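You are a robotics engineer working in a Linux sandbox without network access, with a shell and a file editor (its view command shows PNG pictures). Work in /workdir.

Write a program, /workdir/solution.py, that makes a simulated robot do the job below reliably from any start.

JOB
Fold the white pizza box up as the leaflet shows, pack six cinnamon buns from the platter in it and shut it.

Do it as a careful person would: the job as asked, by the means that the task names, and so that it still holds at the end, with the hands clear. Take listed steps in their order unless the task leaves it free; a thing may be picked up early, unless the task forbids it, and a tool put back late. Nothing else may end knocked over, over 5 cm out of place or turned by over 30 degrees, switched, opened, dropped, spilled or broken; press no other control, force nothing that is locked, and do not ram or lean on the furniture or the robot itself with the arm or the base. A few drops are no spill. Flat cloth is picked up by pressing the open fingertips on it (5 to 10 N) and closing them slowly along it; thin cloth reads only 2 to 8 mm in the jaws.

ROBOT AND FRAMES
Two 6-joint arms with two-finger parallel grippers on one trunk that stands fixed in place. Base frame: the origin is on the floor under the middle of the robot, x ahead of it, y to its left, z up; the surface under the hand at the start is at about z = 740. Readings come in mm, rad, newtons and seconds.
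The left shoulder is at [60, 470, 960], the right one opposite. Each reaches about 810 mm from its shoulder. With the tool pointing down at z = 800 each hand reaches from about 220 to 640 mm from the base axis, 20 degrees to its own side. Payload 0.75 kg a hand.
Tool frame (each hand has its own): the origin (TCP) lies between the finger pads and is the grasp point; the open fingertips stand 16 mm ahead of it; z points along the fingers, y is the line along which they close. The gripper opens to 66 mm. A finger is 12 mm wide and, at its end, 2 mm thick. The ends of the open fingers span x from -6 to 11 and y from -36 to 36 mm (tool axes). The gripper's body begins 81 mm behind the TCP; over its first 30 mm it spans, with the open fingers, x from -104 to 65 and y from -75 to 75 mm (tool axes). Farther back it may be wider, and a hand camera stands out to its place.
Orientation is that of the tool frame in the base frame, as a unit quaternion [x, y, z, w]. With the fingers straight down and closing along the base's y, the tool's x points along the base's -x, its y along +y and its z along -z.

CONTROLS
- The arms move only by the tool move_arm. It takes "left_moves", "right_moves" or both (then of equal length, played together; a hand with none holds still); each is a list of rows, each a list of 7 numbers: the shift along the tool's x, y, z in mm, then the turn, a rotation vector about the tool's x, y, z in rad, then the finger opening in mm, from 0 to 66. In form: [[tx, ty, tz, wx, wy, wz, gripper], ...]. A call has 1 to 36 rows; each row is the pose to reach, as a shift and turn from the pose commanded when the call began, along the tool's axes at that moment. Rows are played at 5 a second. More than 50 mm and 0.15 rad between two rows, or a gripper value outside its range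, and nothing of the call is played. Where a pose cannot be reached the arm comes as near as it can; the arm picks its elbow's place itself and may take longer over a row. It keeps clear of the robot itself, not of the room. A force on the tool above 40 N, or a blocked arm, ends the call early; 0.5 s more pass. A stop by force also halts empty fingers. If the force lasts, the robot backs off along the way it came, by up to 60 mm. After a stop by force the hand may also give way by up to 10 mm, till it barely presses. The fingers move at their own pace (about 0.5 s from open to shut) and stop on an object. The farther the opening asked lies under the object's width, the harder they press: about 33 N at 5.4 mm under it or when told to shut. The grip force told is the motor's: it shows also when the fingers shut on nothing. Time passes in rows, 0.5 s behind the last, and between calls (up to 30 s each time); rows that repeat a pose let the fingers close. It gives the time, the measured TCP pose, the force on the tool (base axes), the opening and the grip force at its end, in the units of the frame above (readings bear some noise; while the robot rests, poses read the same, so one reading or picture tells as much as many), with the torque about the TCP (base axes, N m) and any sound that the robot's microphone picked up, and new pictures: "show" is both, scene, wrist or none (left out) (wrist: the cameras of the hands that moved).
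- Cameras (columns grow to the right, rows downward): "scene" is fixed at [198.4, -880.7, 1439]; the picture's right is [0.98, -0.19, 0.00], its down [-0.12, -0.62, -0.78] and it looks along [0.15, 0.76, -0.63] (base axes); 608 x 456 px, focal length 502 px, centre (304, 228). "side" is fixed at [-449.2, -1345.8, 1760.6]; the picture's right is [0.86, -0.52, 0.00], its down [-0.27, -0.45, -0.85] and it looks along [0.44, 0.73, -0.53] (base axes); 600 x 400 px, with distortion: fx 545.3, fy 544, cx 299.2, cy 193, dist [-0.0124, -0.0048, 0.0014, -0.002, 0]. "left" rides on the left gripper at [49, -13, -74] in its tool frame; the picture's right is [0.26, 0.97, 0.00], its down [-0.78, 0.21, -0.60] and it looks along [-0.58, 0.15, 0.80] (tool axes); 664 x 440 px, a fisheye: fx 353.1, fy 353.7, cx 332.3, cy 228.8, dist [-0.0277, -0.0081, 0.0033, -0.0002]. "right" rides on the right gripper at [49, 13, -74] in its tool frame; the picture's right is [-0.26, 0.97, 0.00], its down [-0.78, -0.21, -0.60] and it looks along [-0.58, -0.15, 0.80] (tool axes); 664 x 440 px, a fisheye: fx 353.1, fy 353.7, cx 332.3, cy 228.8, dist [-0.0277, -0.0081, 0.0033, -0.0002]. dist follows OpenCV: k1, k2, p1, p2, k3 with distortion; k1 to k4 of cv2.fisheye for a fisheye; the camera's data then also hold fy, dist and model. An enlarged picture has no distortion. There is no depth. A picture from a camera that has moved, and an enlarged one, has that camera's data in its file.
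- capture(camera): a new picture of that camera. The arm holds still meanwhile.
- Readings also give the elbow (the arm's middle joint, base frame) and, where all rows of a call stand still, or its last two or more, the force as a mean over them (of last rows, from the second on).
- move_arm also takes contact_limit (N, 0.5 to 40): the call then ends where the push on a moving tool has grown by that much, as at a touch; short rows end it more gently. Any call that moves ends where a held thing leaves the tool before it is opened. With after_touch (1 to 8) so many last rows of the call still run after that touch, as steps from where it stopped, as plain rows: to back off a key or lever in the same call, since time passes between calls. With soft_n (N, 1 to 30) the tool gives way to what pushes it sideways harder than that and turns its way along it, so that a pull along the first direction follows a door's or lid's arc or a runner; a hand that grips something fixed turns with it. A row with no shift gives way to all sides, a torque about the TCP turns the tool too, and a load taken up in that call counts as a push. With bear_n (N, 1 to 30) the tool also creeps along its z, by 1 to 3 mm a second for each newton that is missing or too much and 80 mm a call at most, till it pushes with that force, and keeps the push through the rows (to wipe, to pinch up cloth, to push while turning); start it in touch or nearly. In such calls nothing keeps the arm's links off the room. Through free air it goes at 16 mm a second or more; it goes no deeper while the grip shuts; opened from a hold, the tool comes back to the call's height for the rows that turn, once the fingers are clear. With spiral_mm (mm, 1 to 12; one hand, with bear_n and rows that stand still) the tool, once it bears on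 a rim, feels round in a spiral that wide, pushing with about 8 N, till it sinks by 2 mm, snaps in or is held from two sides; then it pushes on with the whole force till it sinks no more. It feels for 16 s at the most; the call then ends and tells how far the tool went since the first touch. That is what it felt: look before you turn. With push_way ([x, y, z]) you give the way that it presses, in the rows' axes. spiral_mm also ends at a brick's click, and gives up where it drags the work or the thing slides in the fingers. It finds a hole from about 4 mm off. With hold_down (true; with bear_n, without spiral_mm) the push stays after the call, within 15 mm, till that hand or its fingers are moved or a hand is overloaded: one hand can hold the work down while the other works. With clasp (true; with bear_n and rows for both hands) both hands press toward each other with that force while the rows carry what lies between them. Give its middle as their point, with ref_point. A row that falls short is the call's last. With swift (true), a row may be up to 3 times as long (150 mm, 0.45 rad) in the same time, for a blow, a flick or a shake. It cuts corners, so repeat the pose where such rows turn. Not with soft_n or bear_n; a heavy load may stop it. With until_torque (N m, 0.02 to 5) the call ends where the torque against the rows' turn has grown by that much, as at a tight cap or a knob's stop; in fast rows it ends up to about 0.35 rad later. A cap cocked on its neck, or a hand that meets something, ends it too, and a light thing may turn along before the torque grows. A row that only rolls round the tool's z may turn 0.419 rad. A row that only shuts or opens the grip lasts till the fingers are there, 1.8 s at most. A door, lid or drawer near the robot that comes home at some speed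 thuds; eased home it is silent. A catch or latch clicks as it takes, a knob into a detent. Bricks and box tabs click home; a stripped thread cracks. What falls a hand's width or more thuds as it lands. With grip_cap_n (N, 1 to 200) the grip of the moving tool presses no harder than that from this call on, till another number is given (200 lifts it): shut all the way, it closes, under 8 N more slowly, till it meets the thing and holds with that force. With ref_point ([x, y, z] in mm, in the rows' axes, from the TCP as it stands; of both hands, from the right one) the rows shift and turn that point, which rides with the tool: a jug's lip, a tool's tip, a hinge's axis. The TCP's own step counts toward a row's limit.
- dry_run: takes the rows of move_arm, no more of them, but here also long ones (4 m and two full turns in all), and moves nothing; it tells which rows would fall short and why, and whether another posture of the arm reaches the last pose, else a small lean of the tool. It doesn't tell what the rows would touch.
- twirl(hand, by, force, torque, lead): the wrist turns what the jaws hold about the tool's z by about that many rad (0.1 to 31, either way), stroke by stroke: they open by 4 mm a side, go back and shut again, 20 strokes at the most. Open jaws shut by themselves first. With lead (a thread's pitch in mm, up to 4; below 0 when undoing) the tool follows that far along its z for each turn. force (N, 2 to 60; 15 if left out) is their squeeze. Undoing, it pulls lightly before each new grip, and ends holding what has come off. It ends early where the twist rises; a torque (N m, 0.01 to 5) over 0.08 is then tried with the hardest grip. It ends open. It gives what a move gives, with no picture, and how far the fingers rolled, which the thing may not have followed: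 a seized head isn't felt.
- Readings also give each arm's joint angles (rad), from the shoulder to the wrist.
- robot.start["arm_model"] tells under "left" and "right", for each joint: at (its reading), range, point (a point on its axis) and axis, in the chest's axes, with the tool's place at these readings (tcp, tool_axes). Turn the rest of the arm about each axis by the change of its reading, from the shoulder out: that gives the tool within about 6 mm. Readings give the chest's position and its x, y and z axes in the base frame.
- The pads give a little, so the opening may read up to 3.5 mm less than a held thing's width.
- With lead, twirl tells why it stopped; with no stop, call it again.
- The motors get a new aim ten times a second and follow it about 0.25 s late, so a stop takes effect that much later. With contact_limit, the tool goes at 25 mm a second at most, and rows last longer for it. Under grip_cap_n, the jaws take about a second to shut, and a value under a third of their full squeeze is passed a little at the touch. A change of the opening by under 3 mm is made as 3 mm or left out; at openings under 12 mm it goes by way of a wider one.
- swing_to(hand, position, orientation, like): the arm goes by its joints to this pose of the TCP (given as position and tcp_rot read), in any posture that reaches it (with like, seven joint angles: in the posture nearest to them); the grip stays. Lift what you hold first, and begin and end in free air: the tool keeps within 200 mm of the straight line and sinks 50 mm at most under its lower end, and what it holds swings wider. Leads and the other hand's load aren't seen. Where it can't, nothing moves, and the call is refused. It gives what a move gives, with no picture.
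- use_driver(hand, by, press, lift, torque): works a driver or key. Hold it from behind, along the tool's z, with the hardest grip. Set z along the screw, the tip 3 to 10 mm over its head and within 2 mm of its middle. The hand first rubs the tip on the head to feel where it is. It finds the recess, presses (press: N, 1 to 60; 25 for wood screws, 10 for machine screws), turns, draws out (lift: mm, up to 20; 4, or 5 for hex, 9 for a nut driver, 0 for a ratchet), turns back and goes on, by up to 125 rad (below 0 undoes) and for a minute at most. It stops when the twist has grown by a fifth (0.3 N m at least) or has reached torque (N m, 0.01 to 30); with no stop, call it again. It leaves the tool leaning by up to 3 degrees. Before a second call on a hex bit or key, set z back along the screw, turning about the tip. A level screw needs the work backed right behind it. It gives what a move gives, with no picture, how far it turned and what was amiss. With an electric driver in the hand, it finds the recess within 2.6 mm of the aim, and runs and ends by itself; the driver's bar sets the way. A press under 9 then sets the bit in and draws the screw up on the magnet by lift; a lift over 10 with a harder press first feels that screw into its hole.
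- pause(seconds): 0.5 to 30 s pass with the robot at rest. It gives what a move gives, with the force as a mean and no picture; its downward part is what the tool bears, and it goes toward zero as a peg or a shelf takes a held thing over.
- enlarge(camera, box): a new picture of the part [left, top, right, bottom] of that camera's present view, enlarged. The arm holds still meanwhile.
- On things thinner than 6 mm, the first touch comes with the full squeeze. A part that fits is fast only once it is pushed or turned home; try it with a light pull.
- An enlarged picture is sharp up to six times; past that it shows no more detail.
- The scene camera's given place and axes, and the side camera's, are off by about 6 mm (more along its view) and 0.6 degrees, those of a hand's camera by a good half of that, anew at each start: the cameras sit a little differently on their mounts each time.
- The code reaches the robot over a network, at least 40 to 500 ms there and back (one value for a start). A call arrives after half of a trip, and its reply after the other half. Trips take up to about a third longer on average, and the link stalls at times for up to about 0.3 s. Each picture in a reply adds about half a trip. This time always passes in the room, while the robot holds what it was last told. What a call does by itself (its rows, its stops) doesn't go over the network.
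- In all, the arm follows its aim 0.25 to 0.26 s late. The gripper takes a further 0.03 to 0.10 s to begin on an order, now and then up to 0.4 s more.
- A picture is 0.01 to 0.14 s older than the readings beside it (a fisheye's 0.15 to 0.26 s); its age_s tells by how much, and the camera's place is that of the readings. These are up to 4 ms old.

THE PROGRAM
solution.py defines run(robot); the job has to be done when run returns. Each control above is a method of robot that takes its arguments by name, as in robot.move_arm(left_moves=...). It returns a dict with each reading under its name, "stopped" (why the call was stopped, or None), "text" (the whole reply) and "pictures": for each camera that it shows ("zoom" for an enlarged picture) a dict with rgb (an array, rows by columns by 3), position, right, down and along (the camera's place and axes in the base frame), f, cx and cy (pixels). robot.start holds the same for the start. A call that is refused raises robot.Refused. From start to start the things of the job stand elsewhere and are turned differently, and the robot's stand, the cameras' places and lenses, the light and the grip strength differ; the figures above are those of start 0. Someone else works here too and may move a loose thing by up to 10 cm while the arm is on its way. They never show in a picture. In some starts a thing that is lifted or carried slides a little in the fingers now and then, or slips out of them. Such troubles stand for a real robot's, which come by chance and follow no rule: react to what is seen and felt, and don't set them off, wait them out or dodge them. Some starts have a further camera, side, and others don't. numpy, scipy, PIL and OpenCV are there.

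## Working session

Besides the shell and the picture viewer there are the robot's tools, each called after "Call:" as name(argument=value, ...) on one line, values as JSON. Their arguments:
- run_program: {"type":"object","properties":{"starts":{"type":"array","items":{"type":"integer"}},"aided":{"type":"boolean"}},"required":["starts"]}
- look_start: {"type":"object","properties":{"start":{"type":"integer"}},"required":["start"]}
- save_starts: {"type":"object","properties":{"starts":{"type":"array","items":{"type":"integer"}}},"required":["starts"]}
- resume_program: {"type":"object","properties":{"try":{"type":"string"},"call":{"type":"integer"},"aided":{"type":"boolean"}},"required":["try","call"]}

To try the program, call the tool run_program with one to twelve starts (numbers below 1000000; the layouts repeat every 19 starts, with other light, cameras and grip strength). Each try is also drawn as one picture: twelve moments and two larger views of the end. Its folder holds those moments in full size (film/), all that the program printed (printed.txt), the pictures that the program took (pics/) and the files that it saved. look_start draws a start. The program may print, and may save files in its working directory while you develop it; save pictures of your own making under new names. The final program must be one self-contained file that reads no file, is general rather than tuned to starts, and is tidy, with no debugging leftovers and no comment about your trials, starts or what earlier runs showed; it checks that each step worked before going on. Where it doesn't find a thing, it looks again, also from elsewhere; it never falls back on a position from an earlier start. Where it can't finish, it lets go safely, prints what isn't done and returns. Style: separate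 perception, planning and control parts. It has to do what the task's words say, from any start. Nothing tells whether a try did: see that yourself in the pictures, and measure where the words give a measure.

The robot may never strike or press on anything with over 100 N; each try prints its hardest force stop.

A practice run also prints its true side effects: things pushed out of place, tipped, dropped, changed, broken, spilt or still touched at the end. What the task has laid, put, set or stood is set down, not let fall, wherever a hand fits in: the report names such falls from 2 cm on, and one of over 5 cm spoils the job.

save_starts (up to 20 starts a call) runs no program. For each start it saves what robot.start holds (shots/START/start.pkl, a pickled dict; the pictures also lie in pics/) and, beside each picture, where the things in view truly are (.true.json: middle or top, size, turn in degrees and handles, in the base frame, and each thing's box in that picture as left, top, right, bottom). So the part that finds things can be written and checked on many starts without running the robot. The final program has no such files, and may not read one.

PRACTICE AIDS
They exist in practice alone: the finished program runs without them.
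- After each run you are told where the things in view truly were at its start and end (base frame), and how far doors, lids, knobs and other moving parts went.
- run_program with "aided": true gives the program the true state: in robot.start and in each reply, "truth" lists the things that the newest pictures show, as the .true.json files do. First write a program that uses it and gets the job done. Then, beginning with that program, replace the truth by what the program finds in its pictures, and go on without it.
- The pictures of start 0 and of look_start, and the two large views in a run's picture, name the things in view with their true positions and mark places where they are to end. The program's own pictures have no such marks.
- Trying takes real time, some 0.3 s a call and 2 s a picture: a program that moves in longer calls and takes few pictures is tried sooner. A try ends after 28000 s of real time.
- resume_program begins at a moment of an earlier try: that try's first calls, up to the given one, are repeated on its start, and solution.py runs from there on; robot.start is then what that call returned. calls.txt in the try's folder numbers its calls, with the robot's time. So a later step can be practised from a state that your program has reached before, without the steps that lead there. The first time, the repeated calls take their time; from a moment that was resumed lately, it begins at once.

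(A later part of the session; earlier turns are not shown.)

```bash
cd /workdir; wc src/*; cat src/a_geometry.py src/b_perception.py
```

```text
   321   1800  14407 src/a_geometry.py
   434   3044  24080 src/b_perception.py
   420   2843  22074 src/c_planning.py
   596   3011  27394 src/d_control.py
   455   1959  20927 src/e_job.py
  2226  12657 108882 total
"""Fold a pizza box, pack six buns in it and shut it.

The file has four parts: geometry and models, perception, control, and the plan of the job.
Lengths are in mm, forces in N and angles in degrees, except for the arms' joints (rad).
"""
import contextlib
import functools
import itertools
import re

import cv2
import numpy as np
from scipy.ndimage import gaussian_filter, map_coordinates
from scipy.optimize import least_squares
from scipy.spatial.transform import Rotation


class Failed(Exception):
    """A step could not be done."""


# ======================================================================================
# Geometry and models
# ======================================================================================

TABLE = 740.0
DOWN = np.diag([-1.0, 1.0, -1.0])       # fingers down, closing along y
TIP_X, TIP_Z = 3.8, 16.0                # middle of the fingertips in the tool frame
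OPEN = 66.0
PLATTER, PLATTER_TOP = np.array([260.0, 170.0]), TABLE + 10
BUNS, BUN_RADIUS, BUN_HEIGHT = 6, 25.0, 24.0


def sin(degrees):
    return np.sin(np.radians(degrees))


def cos(degrees):
    return np.cos(np.radians(degrees))


def unit(vector):
    vector = np.asarray(vector, float)
    return vector / (np.linalg.norm(vector, axis=-1, keepdims=True) + 1e-12)


def rot_x(degrees):
    c, s = cos(degrees), sin(degrees)
    return np.array([[1, 0, 0], [0, c, -s], [0, s, c]])


def rot_y(degrees):
    c, s = cos(degrees), sin(degrees)
    return np.array([[c, 0, s], [0, 1, 0], [-s, 0, c]])


def rot_z(degrees):
    c, s = cos(degrees), sin(degrees)
    return np.array([[c, -s, 0], [s, c, 0], [0, 0, 1]])


def pose(position, rotation=np.eye(3)):
    frame = np.eye(4)
    frame[:3, :3], frame[:3, 3] = rotation, position
    return frame


def on_table(x, y, yaw):
    return pose([x, y, TABLE], rot_z(yaw))


def carry(frame, points):
    return np.asarray(points, float) @ frame[:3, :3].T + frame[:3, 3]


def from_twist(twist):
    return pose(twist[:3], Rotation.from_rotvec(twist[3:]).as_matrix())


def twist_between(start, end):
    """Shift and rotation vector that lead from one pose to another, in the first one's axes."""
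    step = np.linalg.inv(start) @ end
    return np.r_[step[:3, 3], Rotation.from_matrix(step[:3, :3]).as_rotvec()]


def poses_between(start, end, step, turn):
    twist = twist_between(start, end)
    count = max(1, int(np.ceil(max(np.linalg.norm(twist[:3]) / step, np.linalg.norm(twist[3:]) / turn))))
    return [start @ from_twist(twist * k / count) for k in range(1, count + 1)]


def tool_pose(frame, point, rotation, finger=0.0):
    """Tool pose that puts the fingertip at tool y = `finger` on a point of a frame."""
    return frame @ pose(np.asarray(point, float) - rotation @ [TIP_X, finger, TIP_Z], rotation)


class Kinematics:
    """One arm's six joints: waist, shoulder, elbow, forearm roll, wrist pitch and wrist roll."""

    UPPER, FORE, HAND = np.array([59.55, 0, 300.0]), 300.0, 199.8
    REACH, STRETCHED, LEAST_PITCH = 590.0, 0.725, 0.3       # of the wrist; the elbow's and the wrist's least bends
    LOW = np.array([-3.0, -1.8, 0.65, -3.0, 0.0, -3.0])
    HIGH = np.array([3.0, 1.2, 3.05, 3.0, 2.15, 3.0])

    def __init__(self, side):
        self.shoulder = np.array([60.0, 470.0 if side == "left" else -470.0, 960.0])

    def chain(self, joints):
        """The tool's pose, the joints' axes and a point on each."""
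        links = ([0, 0, 0], [0, 0, 0], self.UPPER, [0, 0, self.FORE], [0, 0, 0], [0, 0, 0])
        rotation, point, axes, points = np.eye(3), self.shoulder, [], []
        for angle, link, axis in zip(np.degrees(joints), links, (2, 1, 1, 2, 1, 2)):
            point = point + rotation @ link
            rotation = rotation @ (rot_z if axis == 2 else rot_y)(angle)
            axes.append(rotation[:, axis])
            points.append(point)
        return pose(point + self.HAND * rotation[:, 2], rotation), np.array(axes), np.array(points)

    def forward(self, joints):
        return self.chain(joints)[0]

    def inverse(self, tool):
        """Joint angles for a tool pose; beyond its reach the arm is taken as stretched."""
        wrist = tool[:3, 3] - self.HAND * tool[:3, 2] - self.shoulder
        upper, crank = np.linalg.norm(self.UPPER), np.arctan2(self.UPPER[0], self.UPPER[2])
        bend = np.arccos(np.clip((wrist @ wrist - upper ** 2 - self.FORE ** 2) / (2 * upper * self.FORE), -1, 1))
        waist = np.arctan2(wrist[1], wrist[0])
        shoulder = (np.arctan2(np.hypot(*wrist[:2]), wrist[2]) - crank
                    - np.arctan2(self.FORE * np.sin(bend), upper + self.FORE * np.cos(bend)))
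        rest = (rot_z(np.degrees(waist)) @ rot_y(np.degrees(shoulder + bend + crank))).T @ tool[:3, :3]
        return np.array([waist, shoulder, bend + crank, np.arctan2(rest[1, 2], rest[0, 2]),
                         np.arccos(np.clip(rest[2, 2], -1, 1)), np.arctan2(rest[2, 1], -rest[2, 0])])

    def reaches(self, tool):
        joints = self.inverse(tool)
        return bool(np.all(joints > self.LOW) and np.all(joints < self.HIGH))

    def ease(self, tool):
        """How far (mm) a pose is from the stretched arm, and from the straight wrist at which the joints whirl."""
        wrist = tool[:3, 3] - self.HAND * tool[:3, 2] - self.shoulder
        return min(self.REACH - np.linalg.norm(wrist), (self.inverse(tool)[4] - self.LEAST_PITCH) * self.HAND)

    def gravity(self, joints):
        """Torque of the arm's own weight on each joint (N m)."""
        tool, axes, points = self.chain(joints)
        masses = ((0.8, (points[1] + points[2]) / 2, 2), (0.7, (points[2] + points[4]) / 2, 3),
                  (0.9, 0.65 * points[4] + 0.35 * tool[:3, 3], 5))
        torque = np.zeros(6)
        for mass, middle, borne_by in masses:
            arms = (middle - points[:borne_by]) / 1000
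            torque[:borne_by] -= 9.81 * mass * (arms[:, 1] * axes[:borne_by, 0] - arms[:, 0] * axes[:borne_by, 1])
        return torque


# The blank lies in the box frame: origin under the middle of the base, u across, v toward the
# front wall. "Right" is the side with u < 0.
CARD = 2.8
HALF_WIDTH, HALF_DEPTH, WALL = 101.5, 86.5, 53.5
LID_HINGE, LID_HALF_WIDTH, LID_DEPTH = -140.5, 97.5, 162.0


class Panel:
    """A convex piece of the blank. Its hinge passes through `hinge`, square to `outward`."""

    SPACING = 6.0

    def __init__(self, name, parent, hinge, outward, corners, creases, holes=()):
        self.name, self.parent = name, parent
        self.hinge, self.outward = np.array([*hinge, CARD / 2]), np.array([*outward, 0.0])
        corners = np.array(corners, float)
        sides = self.sides_of(corners)
        self.corners = np.array([[*c, z] for c in corners for z in (0, CARD)])
        self.planes = np.array([[0, 0, 1, -CARD], [0, 0, -1, 0]] + [[*n, 0, -n @ a] for a, _, n in sides])
        self.white = np.array([True, True] + [k in creases for k in range(len(sides))])
        edges = [(*side, z, False) for side in sides for z in (0, CARD)]
        edges += [(a, b, -n, CARD, True) for hole in holes for a, b, n in self.sides_of(np.array(hole, float))]
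        points, tangents, normals, in_hole = [], [], [], []
        for a, b, normal, z, hole in edges:
            count = int(np.linalg.norm(b - a) / self.SPACING)
            for share in (np.arange(count) + 1) / (count + 1):
                points.append([*(a + share * (b - a)), z])
                tangents.append([*unit(b - a), 0])
                normals.append([*normal, 0])
                in_hole.append(hole)
        self.points, self.tangents, self.normals, self.in_hole = map(np.array, (points, tangents, normals, in_hole))

    @staticmethod
    def sides_of(corners):
        sides = []
        for a, b in zip(corners, np.roll(corners, -1, 0)):
            normal = unit([b[1] - a[1], a[0] - b[0]])
            sides.append((a, b, normal * np.sign(normal @ (a - corners.mean(0)))))
        return sides

    def bent(self, angle):
        axes = np.stack([self.outward, np.cross([0, 0, 1], self.outward), [0, 0, 1]], 1)
        rotation = axes @ rot_y(-angle) @ axes.T
        return pose(self.hinge - rotation @ self.hinge, rotation)


def blank_panels():
    def strip(name, parent, near, far, near_half, far_half, creases):
        corners = [(-near_half, near), (near_half, near), (far_half, far), (-far_half, far)]
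        return Panel(name, parent, (0, near), (0, np.sign(far - near)), corners, creases)

    slots = [[(s * 37.7, 78), (s * 74.7, 78), (s * 74.7, 82.8), (s * 37.7, 82.8)] for s in (-1, 1)]
    base = [(s * HALF_WIDTH, t * HALF_DEPTH) for s, t in ((-1, -1), (1, -1), (1, 1), (-1, 1))]
    panels = [Panel("base", None, (0, 0), (1, 0), base, range(4), slots),
              strip("front wall", "base", HALF_DEPTH, 140, 102.8, 102.8, (0, 2)),
              strip("wall top", "front wall", 140, 147, 99, 99, (0, 2)),
              strip("inner wall", "wall top", 147, 197.5, 98.8, 96.0, (0,)),
              strip("back wall", "base", -HALF_DEPTH, LID_HINGE, 101.6, 101.6, (0, 2)),
              strip("lid", "back wall", LID_HINGE, LID_HINGE - LID_DEPTH, LID_HALF_WIDTH, LID_HALF_WIDTH, range(4)),
              strip("lid flap", "lid", LID_HINGE - LID_DEPTH, -347.5, 93.3, 81, (0,))]
    side = [(HALF_WIDTH, -83.6), (HALF_WIDTH, 83.6), (155.0, 83.6), (155.0, -83.6)]
    ear = [(105.4, 83.6), (153.1, 83.6), (153.1, 123.0), (143.1, 143.2), (105.4, 143.2)]
    wing = [(LID_HALF_WIDTH, -146), (LID_HALF_WIDTH, -296.5), (142.7, -278.2), (142.7, -194.8), (133.1, -176.8),
            (124.1, -163.3), (115.0, -153.4), (106.7, -147.6)]
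    tab = [(38.3, 197.5), (74.8, 197.5), (71.5, 200.6), (41.2, 200.6)]
    for hand, s in (("right", -1), ("left", 1)):
        panels += [Panel(f"{hand} side", "base", (s * HALF_WIDTH, 0), (s, 0), np.multiply(side, (s, 1)), (0, 1, 3)),
                   Panel(f"{hand} lid wing", "lid", (s * LID_HALF_WIDTH, 0), (s, 0), np.multiply(wing, (s, 1)), (0,)),
                   Panel(f"{hand} tab", "inner wall", (0, 197.5), (0, 1), np.multiply(tab, (s, 1)), (0,))]
        panels += [Panel(f"{hand} {end} ear", f"{hand} side", (0, t * 83.6), (0, t), np.multiply(ear, (s, t)), (0,))
                   for end, t in (("front", 1), ("back", -1))]
    return {panel.name: panel for panel in panels}


PANELS = blank_panels()
HINGES = [name for name in PANELS if name != "base" and not name.endswith("tab")]
LOCKED = {"front wall": 89.5, "wall top": 86.0, "inner wall": 93.5, "left side": 89.0, "right side": 89.0,
          "left front ear": 89.5, "right front ear": 89.5}


def hanging_on(names):
    """The named panels and all that hang on them."""
    found = []
    for name, panel in PANELS.items():
        if name in names or panel.parent in found:
            found.append(name)
    return found


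class Box:
    """Where the box stands and how far each of its creases is bent."""

    def __init__(self, x, y, yaw, angles=None):
        self.x, self.y, self.yaw = x, y, yaw
        self.angles = dict(angles or dict.fromkeys(HINGES, 0.0))

    @property
    def frame(self):
        return on_table(self.x, self.y, self.yaw)

    def moved(self, x, y, yaw):
        return Box(x, y, yaw, self.angles)

    def bent(self, angles):
        return Box(self.x, self.y, self.yaw, {**self.angles, **angles})

    def is_loose(self, hinge):
        """Whether to look for a change in a crease: not while it is flat, nor once the inner wall is rolled over it.

        The wall top is too narrow to tell its angle by sight.
        """
        if hinge == "wall top" or hinge in LOCKED and self.angles["wall top"] > 50:
            return False
        return bool(self.angles[hinge]) or hinge.endswith("ear") and self.angles[PANELS[hinge].parent] > 60

    def panel_frames(self):
        frames = {None: self.frame}
        for name, panel in PANELS.items():
            frames[name] = frames[panel.parent] @ panel.bent(self.angles.get(name, 0.0))
        return frames

    def corners(self, names=PANELS):
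        frames = self.panel_frames()
        return np.concatenate([carry(frames[name], PANELS[name].corners) for name in names])

    def first_hits(self, origin, rays):
        """For each ray: the distance to the card, and how white it looks there. Steep outer faces may lie in shade."""
        frames = self.panel_frames()
        nearest, white = np.full(len(rays), np.inf), np.zeros(len(rays))
        for name, panel in PANELS.items():
            planes = panel.planes @ np.linalg.inv(frames[name])
            slope = rays @ planes[:, :3].T
            crossing = -(planes @ [*origin, 1]) / np.where(abs(slope) < 1e-9, 1e-9, slope)
            entries = np.where(slope < 0, crossing, -np.inf)
            entry, leaving = entries.max(1), np.where(slope >= 0, crossing, np.inf).min(1)
            hit = (entry < leaving) & (entry > 0) & (entry < nearest)
            shaded = (np.arange(len(planes)) == 1) & (planes[:, 2] < 0.3)
            nearest[hit], white[hit] = entry[hit], (panel.white - shaded / 2)[entries.argmax(1)[hit]]
        return nearest, white

    def is_near(self, points, margin):
        """Which of the points lie, seen from above, no farther than this outside the card's outline."""
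        outline = cv2.convexHull(np.float32(self.corners()[:, :2]))
        return np.array([cv2.pointPolygonTest(outline, (float(x), float(y)), True) > -margin for x, y, _ in points], bool)

    def footprint(self, grid, margin=0.0):
        """Mask of the cells of a table grid that lie under the card."""
        mask = np.zeros(grid.shape, np.uint8)
        for name in PANELS:
            cells = np.round(grid.cells(self.corners([name])) * 16).astype(np.int32)
            cv2.fillConvexPoly(mask, cv2.convexHull(cells), 1, shift=4)
        return cv2.distanceTransform(1 - mask, cv2.DIST_L2, 3) * grid.step <= margin


class Grid:
    """Square cells over a part of the table; columns run along x and rows along y."""

    def __init__(self, x_range, y_range, step):
        self.origin, self.step = np.array([x_range[0], y_range[0]], float), step
        self.xy = np.stack(np.meshgrid(np.arange(*x_range, step), np.arange(*y_range, step)), -1)
        self.shape = self.xy.shape[:2]

    def cells(self, points):
        return (np.asarray(points)[..., :2] - self.origin) / self.step

    def points(self, height):
        return np.dstack([self.xy, np.full(self.shape, height)])


# ======================================================================================
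# Perception
# ======================================================================================

WORK_AREA = Grid((120, 820), (-760, 380), 3.0)


def given_place(picture):
    u, _, v = np.linalg.svd(np.stack([picture["right"], picture["down"], picture["along"]], 1))
    return pose(picture["position"], u @ v)
< truncated lines 340-489 >
...mation = slopes.T @ (slopes * weights[:, None]) + np.eye(len(change))
            step = np.linalg.solve(information, slopes.T @ (weights * offsets) - change)
        change = change + step
        fitted, cameras = state(change)
        for picture, camera in zip(pictures, cameras):
            picture.place = camera
    return fitted, np.linalg.inv(information) * np.outer(spread, spread)


def search_place(pictures, box, names, shift, turn, count=8):
    """The place near the given one at which the named panels best match the pictures."""
    shifts = np.array(list(itertools.product(*[np.linspace(-shift, shift, 2 * count + 1)] * 2, [0])))
    yaws = box.yaw + np.linspace(-turn, turn, 2 * count + 1)
    scores = np.zeros((len(yaws), len(shifts)))
    for picture in pictures:
        edges = Edges(picture, box, names)
        local = carry(np.linalg.inv(box.frame), edges.points)
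        width = max(2.0, 0.7 * shift / count * picture.lens[0] / np.linalg.norm(box.frame[:3, 3] - picture.place[:3, 3]))
        scores += [edges.contrast(picture.pixels(carry(on_table(box.x, box.y, yaw), local) + shifts[:, None]), width).sum(1)
                   for yaw in yaws]
    row, column = np.unravel_index(scores.argmax(), scores.shape)
    return box.moved(box.x + shifts[column, 0], box.y + shifts[column, 1], yaws[row])


def search_angle(pictures, box, hinge, worked):
    """The box with the angle of this hinge that best matches the pictures. If it wasn't worked, it has likely moved little."""
    names = [name for name in hanging_on([hinge]) if name == hinge or name not in worked]

    def score(angle, width):
        views = [Edges(picture, box.bent({hinge: angle}), names) for picture in pictures]
        matches = [np.maximum(edges.contrast(edges.pixels, width), edges.contrast(edges.pixels, 2)) for edges in views]
        return np.sum(np.concatenate(matches) - 0.4) - (hinge not in worked) * 0.15 * abs(angle - box.angles[hinge])

    rough = sorted(range(0, 113, 4), key=lambda angle: -score(angle, 5))[:2]
    best = max({angle + step for angle in rough for step in range(-2, 3)}, key=lambda angle: score(angle, 2))
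    return box.bent({hinge: best}) if score(best, 2) > 3 else box


def fit_box(pictures, box, worked):
    """Fit the box's place and angles from a rough start. Returns the box, its frame, and each panel's agreeing points."""
    places = [picture.place for picture in pictures]
    spread = ([1.0] * 3 + [0.002] * 3) * len(pictures) + [8, 8, 2]
    doubtful = [PANELS[name].parent for name in worked if name.endswith("front ear")] + list(worked)
    for _ in range(2):
        for hinge in doubtful:
            box = search_angle(pictures, box, hinge, worked)
        loose = [name for name in HINGES if name in worked or box.is_loose(name)]
        box = fit_edges(pictures, box, loose, spread + [4] * len(loose), (6, 5, 4, 3, 2))[0]
        views = [Edges(picture, box) for picture in pictures]
        votes = {name: np.concatenate([edges.agreement[edges.owners == name] for edges in views]) for name in PANELS}
        doubtful = [name for name in loose if name in worked or len(votes[name]) > 5 and votes[name].mean() < 0.35]
        frame = places[0] @ np.linalg.inv(pictures[0].place) @ box.frame
        for picture, place in zip(pictures, places):
            picture.place = place
        if not doubtful:
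            break
    return box, frame, votes


def track_box(pictures, box, worked=(), shift=20, turn=5):
    """The box as the pictures show it, given roughly where it is; None if they don't match.

    The hinges named in `worked` may have any angle and have to be in sight. Beside the box comes the
    frame in which the hand that took the first picture will meet it.
    """
    starts = [box]
    for names in ([name for name in PANELS if name not in hanging_on(worked)], PANELS)[:1 + bool(worked)]:
        start = search_place(pictures, box, names, shift, turn)
        if all(np.hypot(start.x - other.x, start.y - other.y) + 2 * abs(start.yaw - other.yaw) > 5 for other in starts):
            starts.append(start)
    box, frame, votes = max((fit_box(pictures, start, worked) for start in starts),
                            key=lambda fit: np.sum(np.concatenate(list(fit[2].values())) - 0.5))
    agreement = np.concatenate(list(votes.values()))
    flaps = [np.concatenate([votes[name] for name in hanging_on([hinge])]) for hinge in worked]
    seen = all(flap.sum() > 5 and flap.mean() > 0.45 for flap in flaps)
    return (box, frame) if seen and agreement.sum() > 45 and agreement.mean() > 0.68 else None


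def lid_is_down(picture, box, frame):
    """Seen from the front, a lid that stands ajar shows its shaded flap where a shut one has its lit rim."""
    strips = carry(frame, [[(u, v, WALL + CARD) for u in range(-60, 61, 10)] for v in (71, 55, 45, 30)])
    rim, *middle = np.median(picture.sample(picture.rgb[..., 1], picture.pixels(strips)), 1)
    return box.angles["back wall"] + box.angles["lid"] > 165 and 0.75 < rim / max(middle) < 1.2


def card_likeness(rgb):
    """From -1 for wood to 1 for white card, by the colours of a table that shows some of both."""
    blueness = (rgb[..., 2] + 2) / (rgb[..., 0] + 2)
    lit = blueness[rgb.max(-1) > 0.5 * np.percentile(rgb.max(-1), 95)]
    wood, card = np.percentile(lit, [20, 88])
    return np.clip((2 * blueness - wood - card) / max(card - wood, 0.1) * 2, -1, 1)


def find_blank(picture, box):
    """Look all over the table for the outline of the box. Returns the best place and its score."""
    rgb, shown = picture.from_above(WORK_AREA, TABLE + CARD)
    likeness = np.float32(card_likeness(rgb) * shown)
    patch, best, best_score = Grid((-390, 391), (-390, 391), WORK_AREA.step), box, -1
    for yaw in range(-90, 91, 2):
        turned = box.moved(0, 0, yaw)
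        inside = turned.footprint(patch)
        rim = turned.footprint(patch, 14) & ~inside
        template = np.float32(inside / inside.sum() - rim / rim.sum()) / 2
        scores = cv2.filter2D(likeness, -1, template, borderType=cv2.BORDER_CONSTANT)
        if scores.max() > best_score:
            best_score, best = scores.max(), box.moved(*WORK_AREA.xy.reshape(-1, 2)[scores.argmax()], yaw)
    return best, best_score


def sight_blank(picture, box):
    """Correct the place of a camera that may be some degrees off by the outline of the flat blank.

    Returns the covariance of that place, or None if the picture doesn't match.
    """
    edges = Edges(picture, box)
    turns = np.radians(list(itertools.product(np.arange(-9, 9.1, 1.0), np.arange(-9, 9.1, 1.0), range(-8, 9, 2))))
    places = [picture.place @ from_twist(np.r_[0, 0, 0, turn]) for turn in turns]
    picture.place = max(places, key=lambda place: edges.contrast(picture.pixels(edges.points, place), 5).sum())
    covariance = fit_edges([picture], box, [], [15] * 3 + [0.05] * 3 + [1e-3] * 3, (10, 8, 6, 4, 3, 2, 2))[1]
    agreement = Edges(picture, box).agreement
    return covariance[:6, :6] if agreement.sum() > 80 and agreement.mean() > 0.7 else None


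def finger_edges(gap):
    """Points on the outlines of the fingertips as a hand camera sees them, with tangents and outward vectors."""
    rows = []
    for s in (-1, 1):
        y = s * (gap / 2 - 0.25)
        for start, along, steps, outward in (
                ([-1.25, y, TIP_Z], [1, 0, 0], np.linspace(1.5, 8.5, 8), [0, 0, 1]),
                ([-1.25, y, TIP_Z], [-0.35, s * 0.09, -1], np.linspace(2, 24, 10), [-1, 0, 0]),
                ([8.8, y + s * 1.2, TIP_Z], [0.19, s * 0.46, -1], np.linspace(3, 24, 10), [1, s, 0])):
            rows += [(np.add(start, np.multiply(along, step)), unit(along), outward) for step in steps]
    return np.array(rows, float).transpose(1, 0, 2)


def finger_hulls(tool, gap):
    corners = np.array([(-1.3, 0, 16), (8.8, 1.2, 16), (-27, 7, -58), (23, 36, -58), (23, 7, -58), (-20, 45, -58)])
    return [carry(tool, (corners + [0, gap / 2, 0]) * [1, s, 1]) for s in (-1, 1)]


MOUNT_SPREAD = np.array([2.5, 2.5, 5, 0.005, 0.005, 0.005])


def sight_fingers(pictures, mount, gap):
    """Find the fingertips in a hand camera's pictures. Returns a function: mount -> errors in pixels."""
    points, tangents, outward = finger_edges(gap)
    picture = Picture({**pictures[0], "rgb": np.mean([data["rgb"] for data in pictures], 0)}, mount)
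    darkness, change = -picture.rgb.mean(-1), np.zeros(6)
    for reach in (20, 12, 8, 5, 3, 3):
        picture.place = mount @ from_twist(change * MOUNT_SPREAD)
        pixels, normals = pixel_normals(picture, points, tangents, outward)
        offsets, fall = picture.steps(darkness, pixels, normals, reach)

        def errors(place):
            return (np.sum((picture.pixels(points, place) - pixels) * normals, 1) - offsets) * (fall > 3)

        change = least_squares(lambda c: np.r_[errors(mount @ from_twist(c * MOUNT_SPREAD)) / max(0.5, reach / 4), c],
                               change, loss="soft_l1").x
    return errors


def calibrate(arms, sightings, fingers, box):
    """Find each arm's joint offsets and camera mount from its sightings of the blank and of its fingertips.

    A sighting is (arm, joint readings, camera in the box frame, covariance). Returns the box and the misfit.
    """
    joint_spread = np.radians([1.0, 0.5, 0.8, 2.5, 2.0, 2.5])
    noise = np.diag(np.r_[[0.4] * 3, [0.0012] * 3] ** 2)
    weights = [np.linalg.inv(np.linalg.cholesky(covariance + noise)) for *_, covariance in sightings]

    def unpack(x):
        parts = {arm: (part[:6] * joint_spread, arm.given_mount @ from_twist(part[6:] * MOUNT_SPREAD))
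                 for arm, part in zip(arms, x[3:].reshape(-1, 12))}
        return parts, box.moved(box.x + 30 * x[0], box.y + 30 * x[1], box.yaw + 5 * x[2])

    def misfits(x):
        parts, placed = unpack(x)
        return np.array([weight @ twist_between(placed.frame @ camera,
                                                arm.kinematics.forward(joints + parts[arm][0]) @ parts[arm][1])
                         for (arm, joints, camera, _), weight in zip(sightings, weights)])

    def residuals(x):
        parts = unpack(x)[0]
        return np.concatenate([x, misfits(x).ravel()] + [fingers[arm](parts[arm][1]) / 0.7 for arm in fingers])

    solution = least_squares(residuals, np.zeros(3 + 12 * len(arms)), loss="soft_l1", f_scale=2).x
    parts, placed = unpack(solution)
    for arm in arms:
        arm.set_calibration(*parts[arm])
    return placed, np.sqrt(np.mean(misfits(solution) ** 2, axis=1))


def standing_things(pictures, box):
    """Mask of the table's cells beside the flat blank on which something pale stands, such as the leaflet."""
    card, near = box.footprint(WORK_AREA), box.footprint(WORK_AREA, 6)
    around = box.footprint(WORK_AREA, 40) & ~near
    seen, wood = np.zeros((2, *WORK_AREA.shape))
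    for picture in pictures:
        rgb, shown = picture.from_above(WORK_AREA, TABLE)
        if (shown & card).any() and (shown & around).any():
            blueness = (rgb[..., 2] + 2) / (rgb[..., 0] + 2)
            limit = 0.42 * np.median(blueness[shown & card]) + 0.58 * np.percentile(blueness[shown & around], 30)
            seen += shown
            wood += shown & (blueness < limit)
    pale = np.uint8((wood < 0.3 * seen) & ~near & (WORK_AREA.xy[..., 0] > 300))
    mask = np.zeros_like(pale)
    for outline in cv2.findContours(cv2.morphologyEx(pale, cv2.MORPH_OPEN, np.ones((5, 5))), cv2.RETR_EXTERNAL,
                                    cv2.CHAIN_APPROX_SIMPLE)[0]:
        if cv2.contourArea(outline) * WORK_AREA.step ** 2 > 2500:
            cv2.fillPoly(mask, [outline], 1)
    return mask > 0


def platter_holds(platter, xy):
    return np.all(abs((xy - platter[:2, 3]) @ platter[:2, :2]) < PLATTER / 2, -1)


def find_platter(picture):
    """The frame of the platter, a brown rectangle that is darker than the table all round; None if not seen."""
    rgb, shown = picture.from_above(WORK_AREA, PLATTER_TOP)
    level = np.log(rgb[..., 1] + 5)
    brown = (rgb[..., 0] > 1.2 * rgb[..., 1]) & shown
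    patch, best, best_score = Grid((-180, 181), (-180, 181), WORK_AREA.step), None, 0.3
    for yaw in range(-90, 90, 2):
        place = on_table(0, 0, yaw)
        local = carry(np.linalg.inv(place), patch.points(TABLE))
        score = 0
        for axis, sign in itertools.product((0, 1), (-1, 1)):
            shift = sign * 5 * place[:2, axis] / WORK_AREA.step
            outer, inner = (cv2.warpAffine(np.float32(np.dstack([level, brown, shown])),
                                           np.c_[np.eye(2), -k * shift], level.shape[::-1]) for k in (1, -1))
            step = np.clip((outer[..., 0] - inner[..., 0]) / 0.25, 0, 1) * inner[..., 1] * outer[..., 2]
            edge = np.float32((abs(sign * local[..., axis] - PLATTER[axis] / 2) < 2)
                              & (abs(local[..., 1 - axis]) < PLATTER[1 - axis] / 2))
            score = score + cv2.filter2D(step, -1, edge / edge.sum() / 4, borderType=cv2.BORDER_CONSTANT)
        score = gaussian_filter(score, 1.0)
        if score.max() > best_score:
            best_score, best = score.max(), on_table(*WORK_AREA.xy.reshape(-1, 2)[score.argmax()], yaw)
    return best


def find_buns(picture, floor, centre, reach):
    """The middles (x, y) of the buns that lie at about this height near a point, the clearest first.

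    A bun shows as an orange patch whose edges, those of its spiral too, run round one point.
    """
    grid = Grid((centre[0] - reach, centre[0] + reach), (centre[1] - reach, centre[1] + reach), 1.0)
    offsets = Grid((-30, 31), (-30, 31), 1.0).xy @ [1, 1j]
    radius, around = abs(offsets), (offsets / np.maximum(abs(offsets), 1)) ** 2

    def roundness(height, inner, outer):
        rgb, shown = picture.from_above(grid, floor + height)
        slope_y, slope_x = np.gradient(np.log(rgb + 8), axis=(0, 1))
        slope = slope_x + 1j * slope_y
        edges = np.sum(slope ** 2, -1) / (np.sum(abs(slope) ** 2, -1) + 0.04 ** 2) * shown
        ring = (radius > inner) & (radius < outer)
        orange = np.float32(shown & (rgb[..., 0] > 1.25 * rgb[..., 1]) & (rgb[..., 1] > 1.1 * rgb[..., 2]))
        return (sum(cv2.filter2D(part(edges), -1, part(around) * ring / ring.sum()) for part in (np.real, np.imag)),
                cv2.blur(orange, (30, 30)))

    spiral, orange = roundness(BUN_HEIGHT - 1, 5, 20)
    outline = roundness(BUN_HEIGHT / 2, BUN_RADIUS - 3, BUN_RADIUS + 2)[0]
    score, found = gaussian_filter(spiral + outline, 1.5) * (orange > 0.5), []
    while score.max() > 0.6:
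        found.append(grid.xy.reshape(-1, 2)[score.argmax()])
        score[np.linalg.norm(grid.xy - found[-1], axis=-1) < 1.6 * BUN_RADIUS] = 0
    return np.reshape(found, (-1, 2))


def merge_buns(known, seen):
    """The known buns, and those of the newly seen ones that lie elsewhere."""
    return np.vstack([known] + [bun for bun in seen if np.all(np.linalg.norm(known - bun, axis=1) > 1.4 * BUN_RADIUS)])
```

View /tmp/m.png

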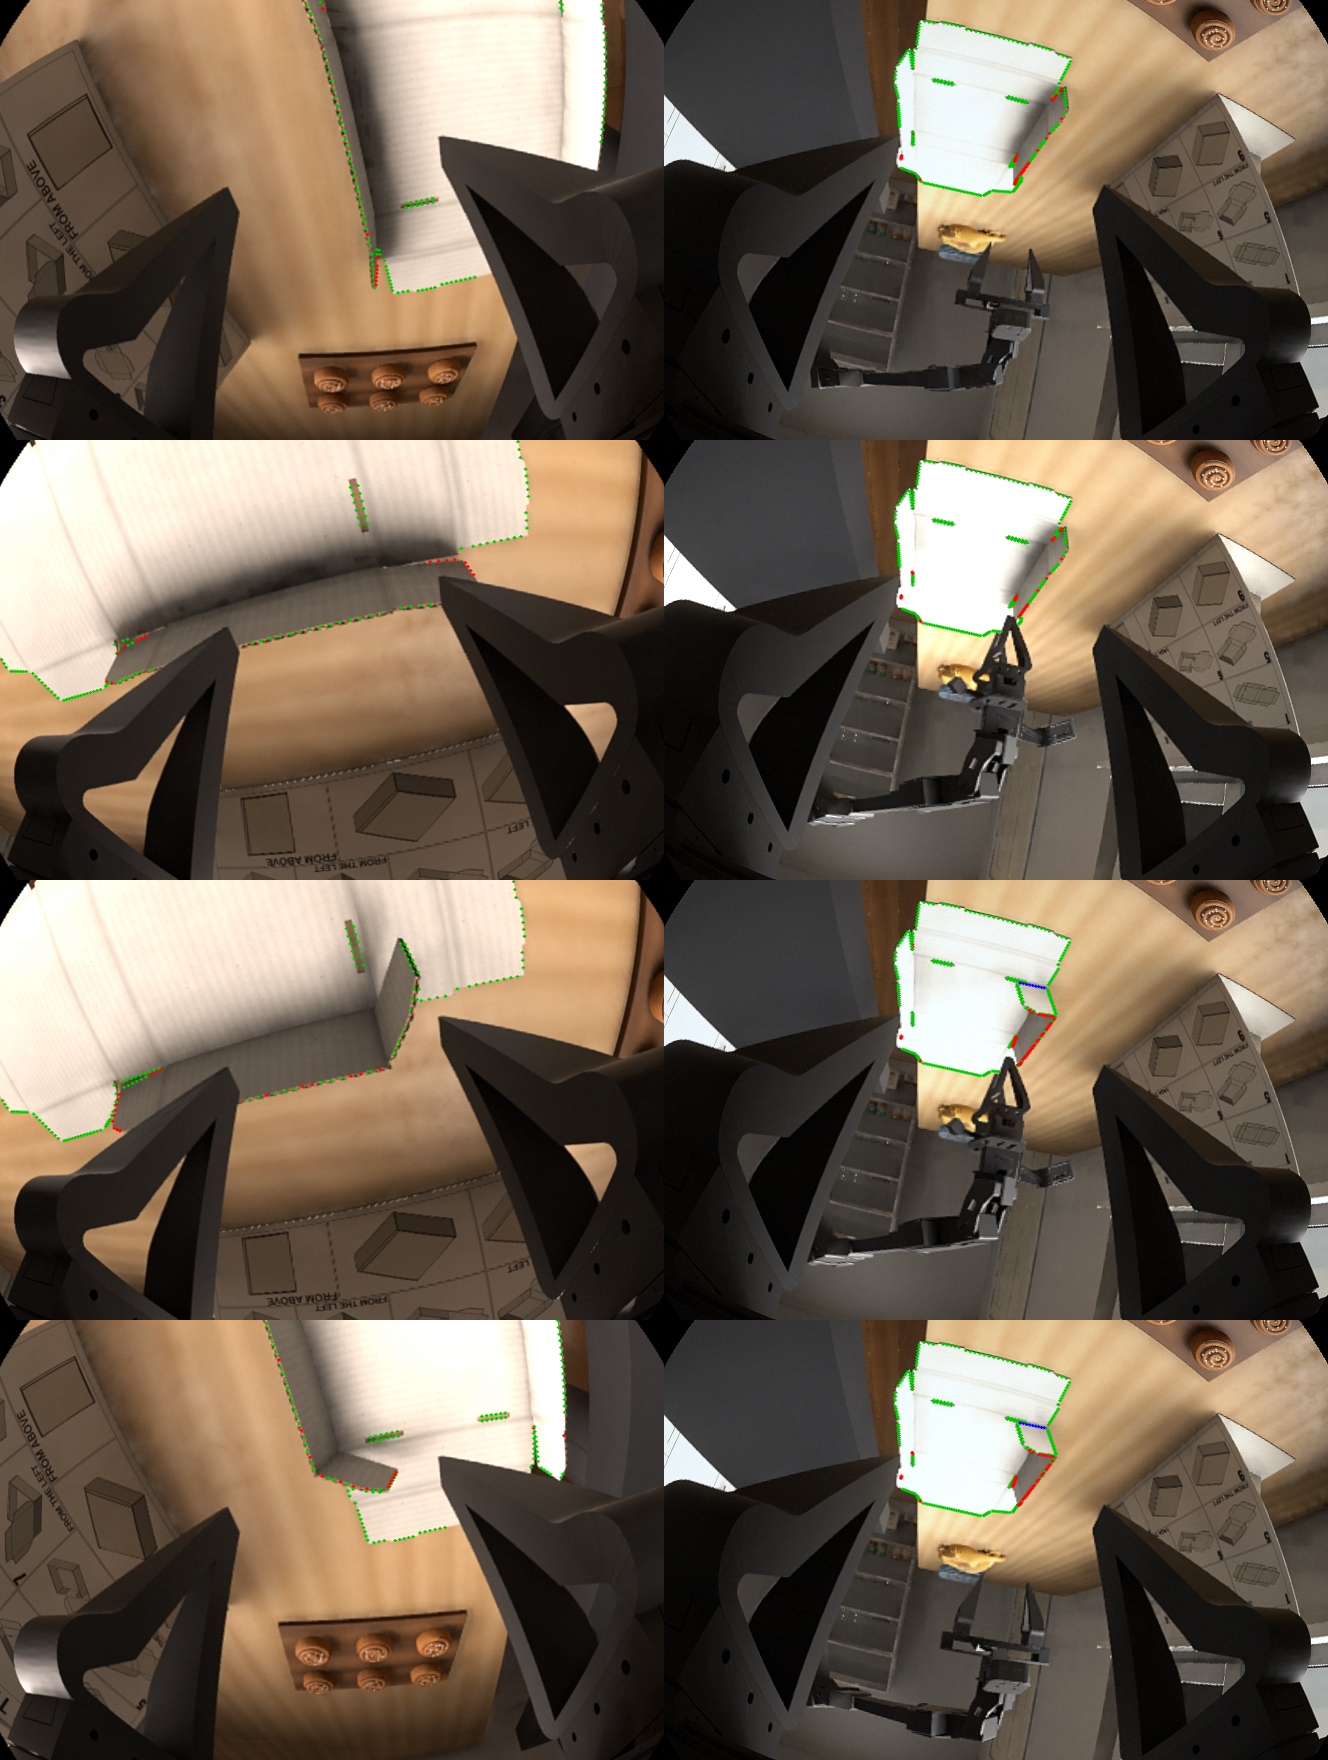

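```bash
cd /workdir; sed -n 14,175p src/b_perception.py; cat dev/vv.py
```

```text
class Picture:
    """A picture with its lens and with the place of its camera in the base frame."""

    def __init__(self, data, place=None, fingers=()):
        self.place = given_place(data) if place is None else place
        self.fisheye = data.get("model") == "fisheye"
        self.lens = np.array([data["f"], data.get("fy", data["f"])])
        self.centre = np.array([data["cx"], data["cy"]]) - 0.5
        self.distortion = np.asarray(data.get("dist", np.zeros(5)), float)
        self.rgb = gaussian_filter(np.asarray(data["rgb"], np.float32), (0.7, 0.7, 0))
        whiteness = self.rgb[..., 2] - 0.45 * self.rgb[..., 0]
        self.whiteness = whiteness / max(np.percentile(whiteness, 95), 10)
        spread = self.rgb[..., 0] - self.rgb[..., 2]
        dark = (self.rgb.max(-1) < 0.33 * np.percentile(self.rgb.max(-1), 90)) & (spread < 0.3 * self.rgb[..., 0] + 3)
        hidden = cv2.erode(dark.astype(np.uint8), np.ones((7, 7)))
        for corners in fingers:
            cv2.fillConvexPoly(hidden, cv2.convexHull(np.int32(self.pixels(corners))), 1)
        self.hidden = cv2.dilate(hidden, np.ones((13, 13)))

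    def pixels(self, points, place=None):
        x, y, z = np.moveaxis(carry(np.linalg.inv(self.place if place is None else place), points), -1, 0)
        k = self.distortion
        if self.fisheye:
            radius = np.hypot(x, y) + 1e-9
            angle = np.minimum(np.arctan2(radius, z), 1.45)
            scale = angle * np.polyval([*k[3::-1], 1], angle ** 2) / radius
            x, y = x * scale, y * scale
        else:
            x, y = (np.clip(c / np.maximum(z, 1e-3), -1.2, 1.2) for c in (x, y))
            square = x * x + y * y
            scale = np.polyval([k[4], k[1], k[0], 1], square)
            x, y = (x * scale + 2 * k[2] * x * y + k[3] * (square + 2 * x * x),
                    y * scale + k[2] * (square + 2 * y * y) + 2 * k[3] * x * y)
        return np.stack([x, y], -1) * self.lens + self.centre

    @staticmethod
    def sample(image, pixels, order=1, outside=0):
        return map_coordinates(image, [pixels[..., 1], pixels[..., 0]], order=order, cval=outside)

    def shows(self, pixels):
        return self.sample(self.hidden, pixels, 0, 1) == 0

    def centre_on(self, height):
        """Where the middle of the picture lies on a level plane, but no farther off than the camera is high."""
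        eye, along = self.place[:3, 3], self.place[:3, 2]
        return eye[:2] + along[:2] * (eye[2] - height) / max(-along[2], 0.7)

    def from_above(self, grid, height):
        """The picture laid on a level plane, and a mask of the cells that it shows."""
        pixels = self.pixels(grid.points(height)).astype(np.float32)
        return cv2.remap(self.rgb, pixels[..., 0], pixels[..., 1], cv2.INTER_LINEAR), self.shows(pixels)

    def steps(self, image, pixels, normals, reach):
        """Where the image falls most steeply along each normal: the distance and the fall."""
        along = np.arange(-reach - 1, reach + 1.01, 0.5)
        probes = pixels[:, None] + normals[:, None] * along[:, None]
        values = self.sample(image, probes)
        fall = (values[:, :-2] - values[:, 2:]) * (1 - 0.4 * (along[1:-1] / reach) ** 2)
        best, row = np.clip(fall.argmax(1), 1, fall.shape[1] - 2), np.arange(len(fall))
        before, peak, after = (fall[row, best + k] for k in (-1, 0, 1))
        shift = np.clip((before - after) / (2 * (before - 2 * peak + after) - 1e-9), -1, 1)
        return along[1:-1][best] + shift / 2, np.where(peak >= np.maximum(before, after), peak, 0)


def pixel_normals(picture, points, tangents, toward):
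    """The pixels of edge points, and the edges' normals there, on the side of the given vectors."""
    pixels = picture.pixels(points)
    normals = unit((picture.pixels(points + 0.1 * tangents) - pixels)[:, ::-1] * [1, -1])
    sides = np.sum(normals * (picture.pixels(points + 0.1 * toward) - pixels), 1)
    return pixels, normals * np.where(sides < 0, -1, 1)[:, None]


class Edges:
    """The points of the box's edges that a picture should show between white card and anything else."""

    def __init__(self, picture, box, names=PANELS):
        frames, eye, panels = box.panel_frames(), picture.place[:3, 3], [PANELS[name] for name in names]
        owners = np.concatenate([[panel.name] * len(panel.points) for panel in panels])
        local = np.concatenate([panel.points for panel in panels])
        in_hole = np.concatenate([panel.in_hole for panel in panels])
        points = np.concatenate([carry(frames[panel.name], panel.points) for panel in panels])
        tangents = np.concatenate([panel.tangents @ frames[panel.name][:3, :3].T for panel in panels])
        outward = np.concatenate([panel.normals @ frames[panel.name][:3, :3].T for panel in panels])
        rays, distance = unit(points - eye), np.linalg.norm(points - eye, axis=1)
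        across = unit(np.cross(rays, tangents))
        across *= np.where(np.sum(across * outward, 1) < 0, -1, 1)[:, None]
        near_in, white_in = box.first_hits(eye, rays - across * 0.4 / picture.lens[0])
        near_out, white_out = box.first_hits(eye, rays + across * 0.4 / picture.lens[0])
        white_out *= ~in_hole
        in_view = (np.minimum(near_in, near_out) > distance - 6) & (box.first_hits(eye, rays)[0] > distance - 1)
        pixels, normals = pixel_normals(picture, points, tangents, across * np.where(white_in > white_out, 1, -1)[:, None])
        keep = (white_in != white_out) & in_view & picture.shows(pixels)
        self.picture, self.owners, self.local = picture, owners[keep], local[keep]
        self.least = np.where(abs(white_in - white_out) < 1, 0.5, 0)[keep]      # what an edge at a shaded face counts if missing
        self.points, self.pixels, self.normals = points[keep], pixels[keep], normals[keep]

    def shifts(self, frames, place):
        """How far the points would move along their normals, with these panel frames and this place of the camera."""
        points = np.zeros_like(self.local)
        for name in set(self.owners):
            points[self.owners == name] = carry(frames[name], self.local[self.owners == name])
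        return np.sum((self.picture.pixels(points, place) - self.pixels) * self.normals, 1)

    def contrast(self, pixels, width):
        """How much whiter the picture is on the card's side of each point, from 0 to 1."""
        inside, outside = (self.picture.sample(self.picture.whiteness, pixels + k * width * self.normals, 0)
                           for k in (-1, 1))
        drop = (inside - outside) / np.maximum(inside, 0.3)
        return np.where(self.picture.shows(pixels), np.clip((drop - 0.15) / 0.35, 0.7 * self.least, 1), 0.3)

    def measure(self, reach):
        """How far the picture's edges lie from the points, and which were found."""
        offsets, fall = self.picture.steps(self.picture.whiteness, self.pixels, self.normals, reach)
        return offsets, (fall > 0.04) & self.picture.shows(self.pixels + self.normals * offsets[:, None])

    def agreement(self):
        offsets, found = self.measure(3)
        return np.maximum(found & (abs(offsets) < 1.2), self.least)


def fit_edges(pictures, box, hinges, spread, reaches):
    """Fit each camera's place (6 numbers), the box's place (3) and some hinges to the pictures' edges.

    `spread` is how far each number may be off. The pictures take the fitted places. Returns the box and the covariance.
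    """
    places, spread = [picture.place for picture in pictures], np.asarray(spread, float)

    def state(change):
        twists, (x, y, yaw, *turns) = np.split(change * spread, [6 * len(places)])
        angles = {name: box.angles[name] + turn for name, turn in zip(hinges, turns)}
        return (box.moved(box.x + x, box.y + y, box.yaw + yaw).bent(angles),
                [place @ from_twist(twist) for place, twist in zip(places, twists.reshape(-1, 6))])

    def shifts(views, change):
        moved, cameras = state(change)
        frames = moved.panel_frames()
        return np.concatenate([edges.shifts(frames, camera) for edges, camera in zip(views, cameras)])

    fitted, change, information = box, np.zeros(len(spread)), np.eye(len(spread))
    for reach in reaches:
        views = [Edges(picture, fitted) for picture in pictures]
        offsets, found = np.hstack([edges.measure(reach) for edges in views])
        slopes = np.stack([shifts(views, change + 0.01 * axis) / 0.01 for axis in np.eye(len(change))], 1)
        step, scale = np.zeros(len(change)), max(0.4, reach / 4)
        for _ in range(5):
            weights = found / (scale ** 2 + (slopes @ step - offsets) ** 2) / 4
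            information = slopes.T @ (slopes * weights[:, None]) + np.eye(len(change))
            step = np.linalg.solve(information, slopes.T @ (weights * offsets) - change)
        change = change + step
        fitted, cameras = state(change)
        for picture, camera in zip(pictures, cameras):
            picture.place = camera
    return fitted, np.linalg.inv(information) * np.outer(spread, spread)


def search_place(pictures, box, names, shift, turn, count=8):
    """The place near the given one at which the named panels best match the pictures."""
    shifts = np.array(list(itertools.product(*[np.linspace(-shift, shift, 2 * count + 1)] * 2, [0])))
    yaws = box.yaw + np.linspace(-turn, turn, 2 * count + 1)
    scores = np.zeros((len(yaws), len(shifts)))
import sys,pickle,glob,time; sys.path.insert(0,'/workdir/dev')
from v import *
ims=[]
for f in sys.argv[1:]:
    r,n=f.split(':'); a,b=r.split('_'); t,im=replay(glob.glob('/workdir/runs/%03d_start%s/lo*%s.pkl'%(int(a),b,n))[0]); print(t); ims+=im
if len(ims)%2 and len(ims)>1: ims.append(ims[0]*0)
Image.fromarray(np.vstack([np.hstack(ims[i:i+2]) for i in range(0,len(ims),2)])).save('/tmp/m.png')
```

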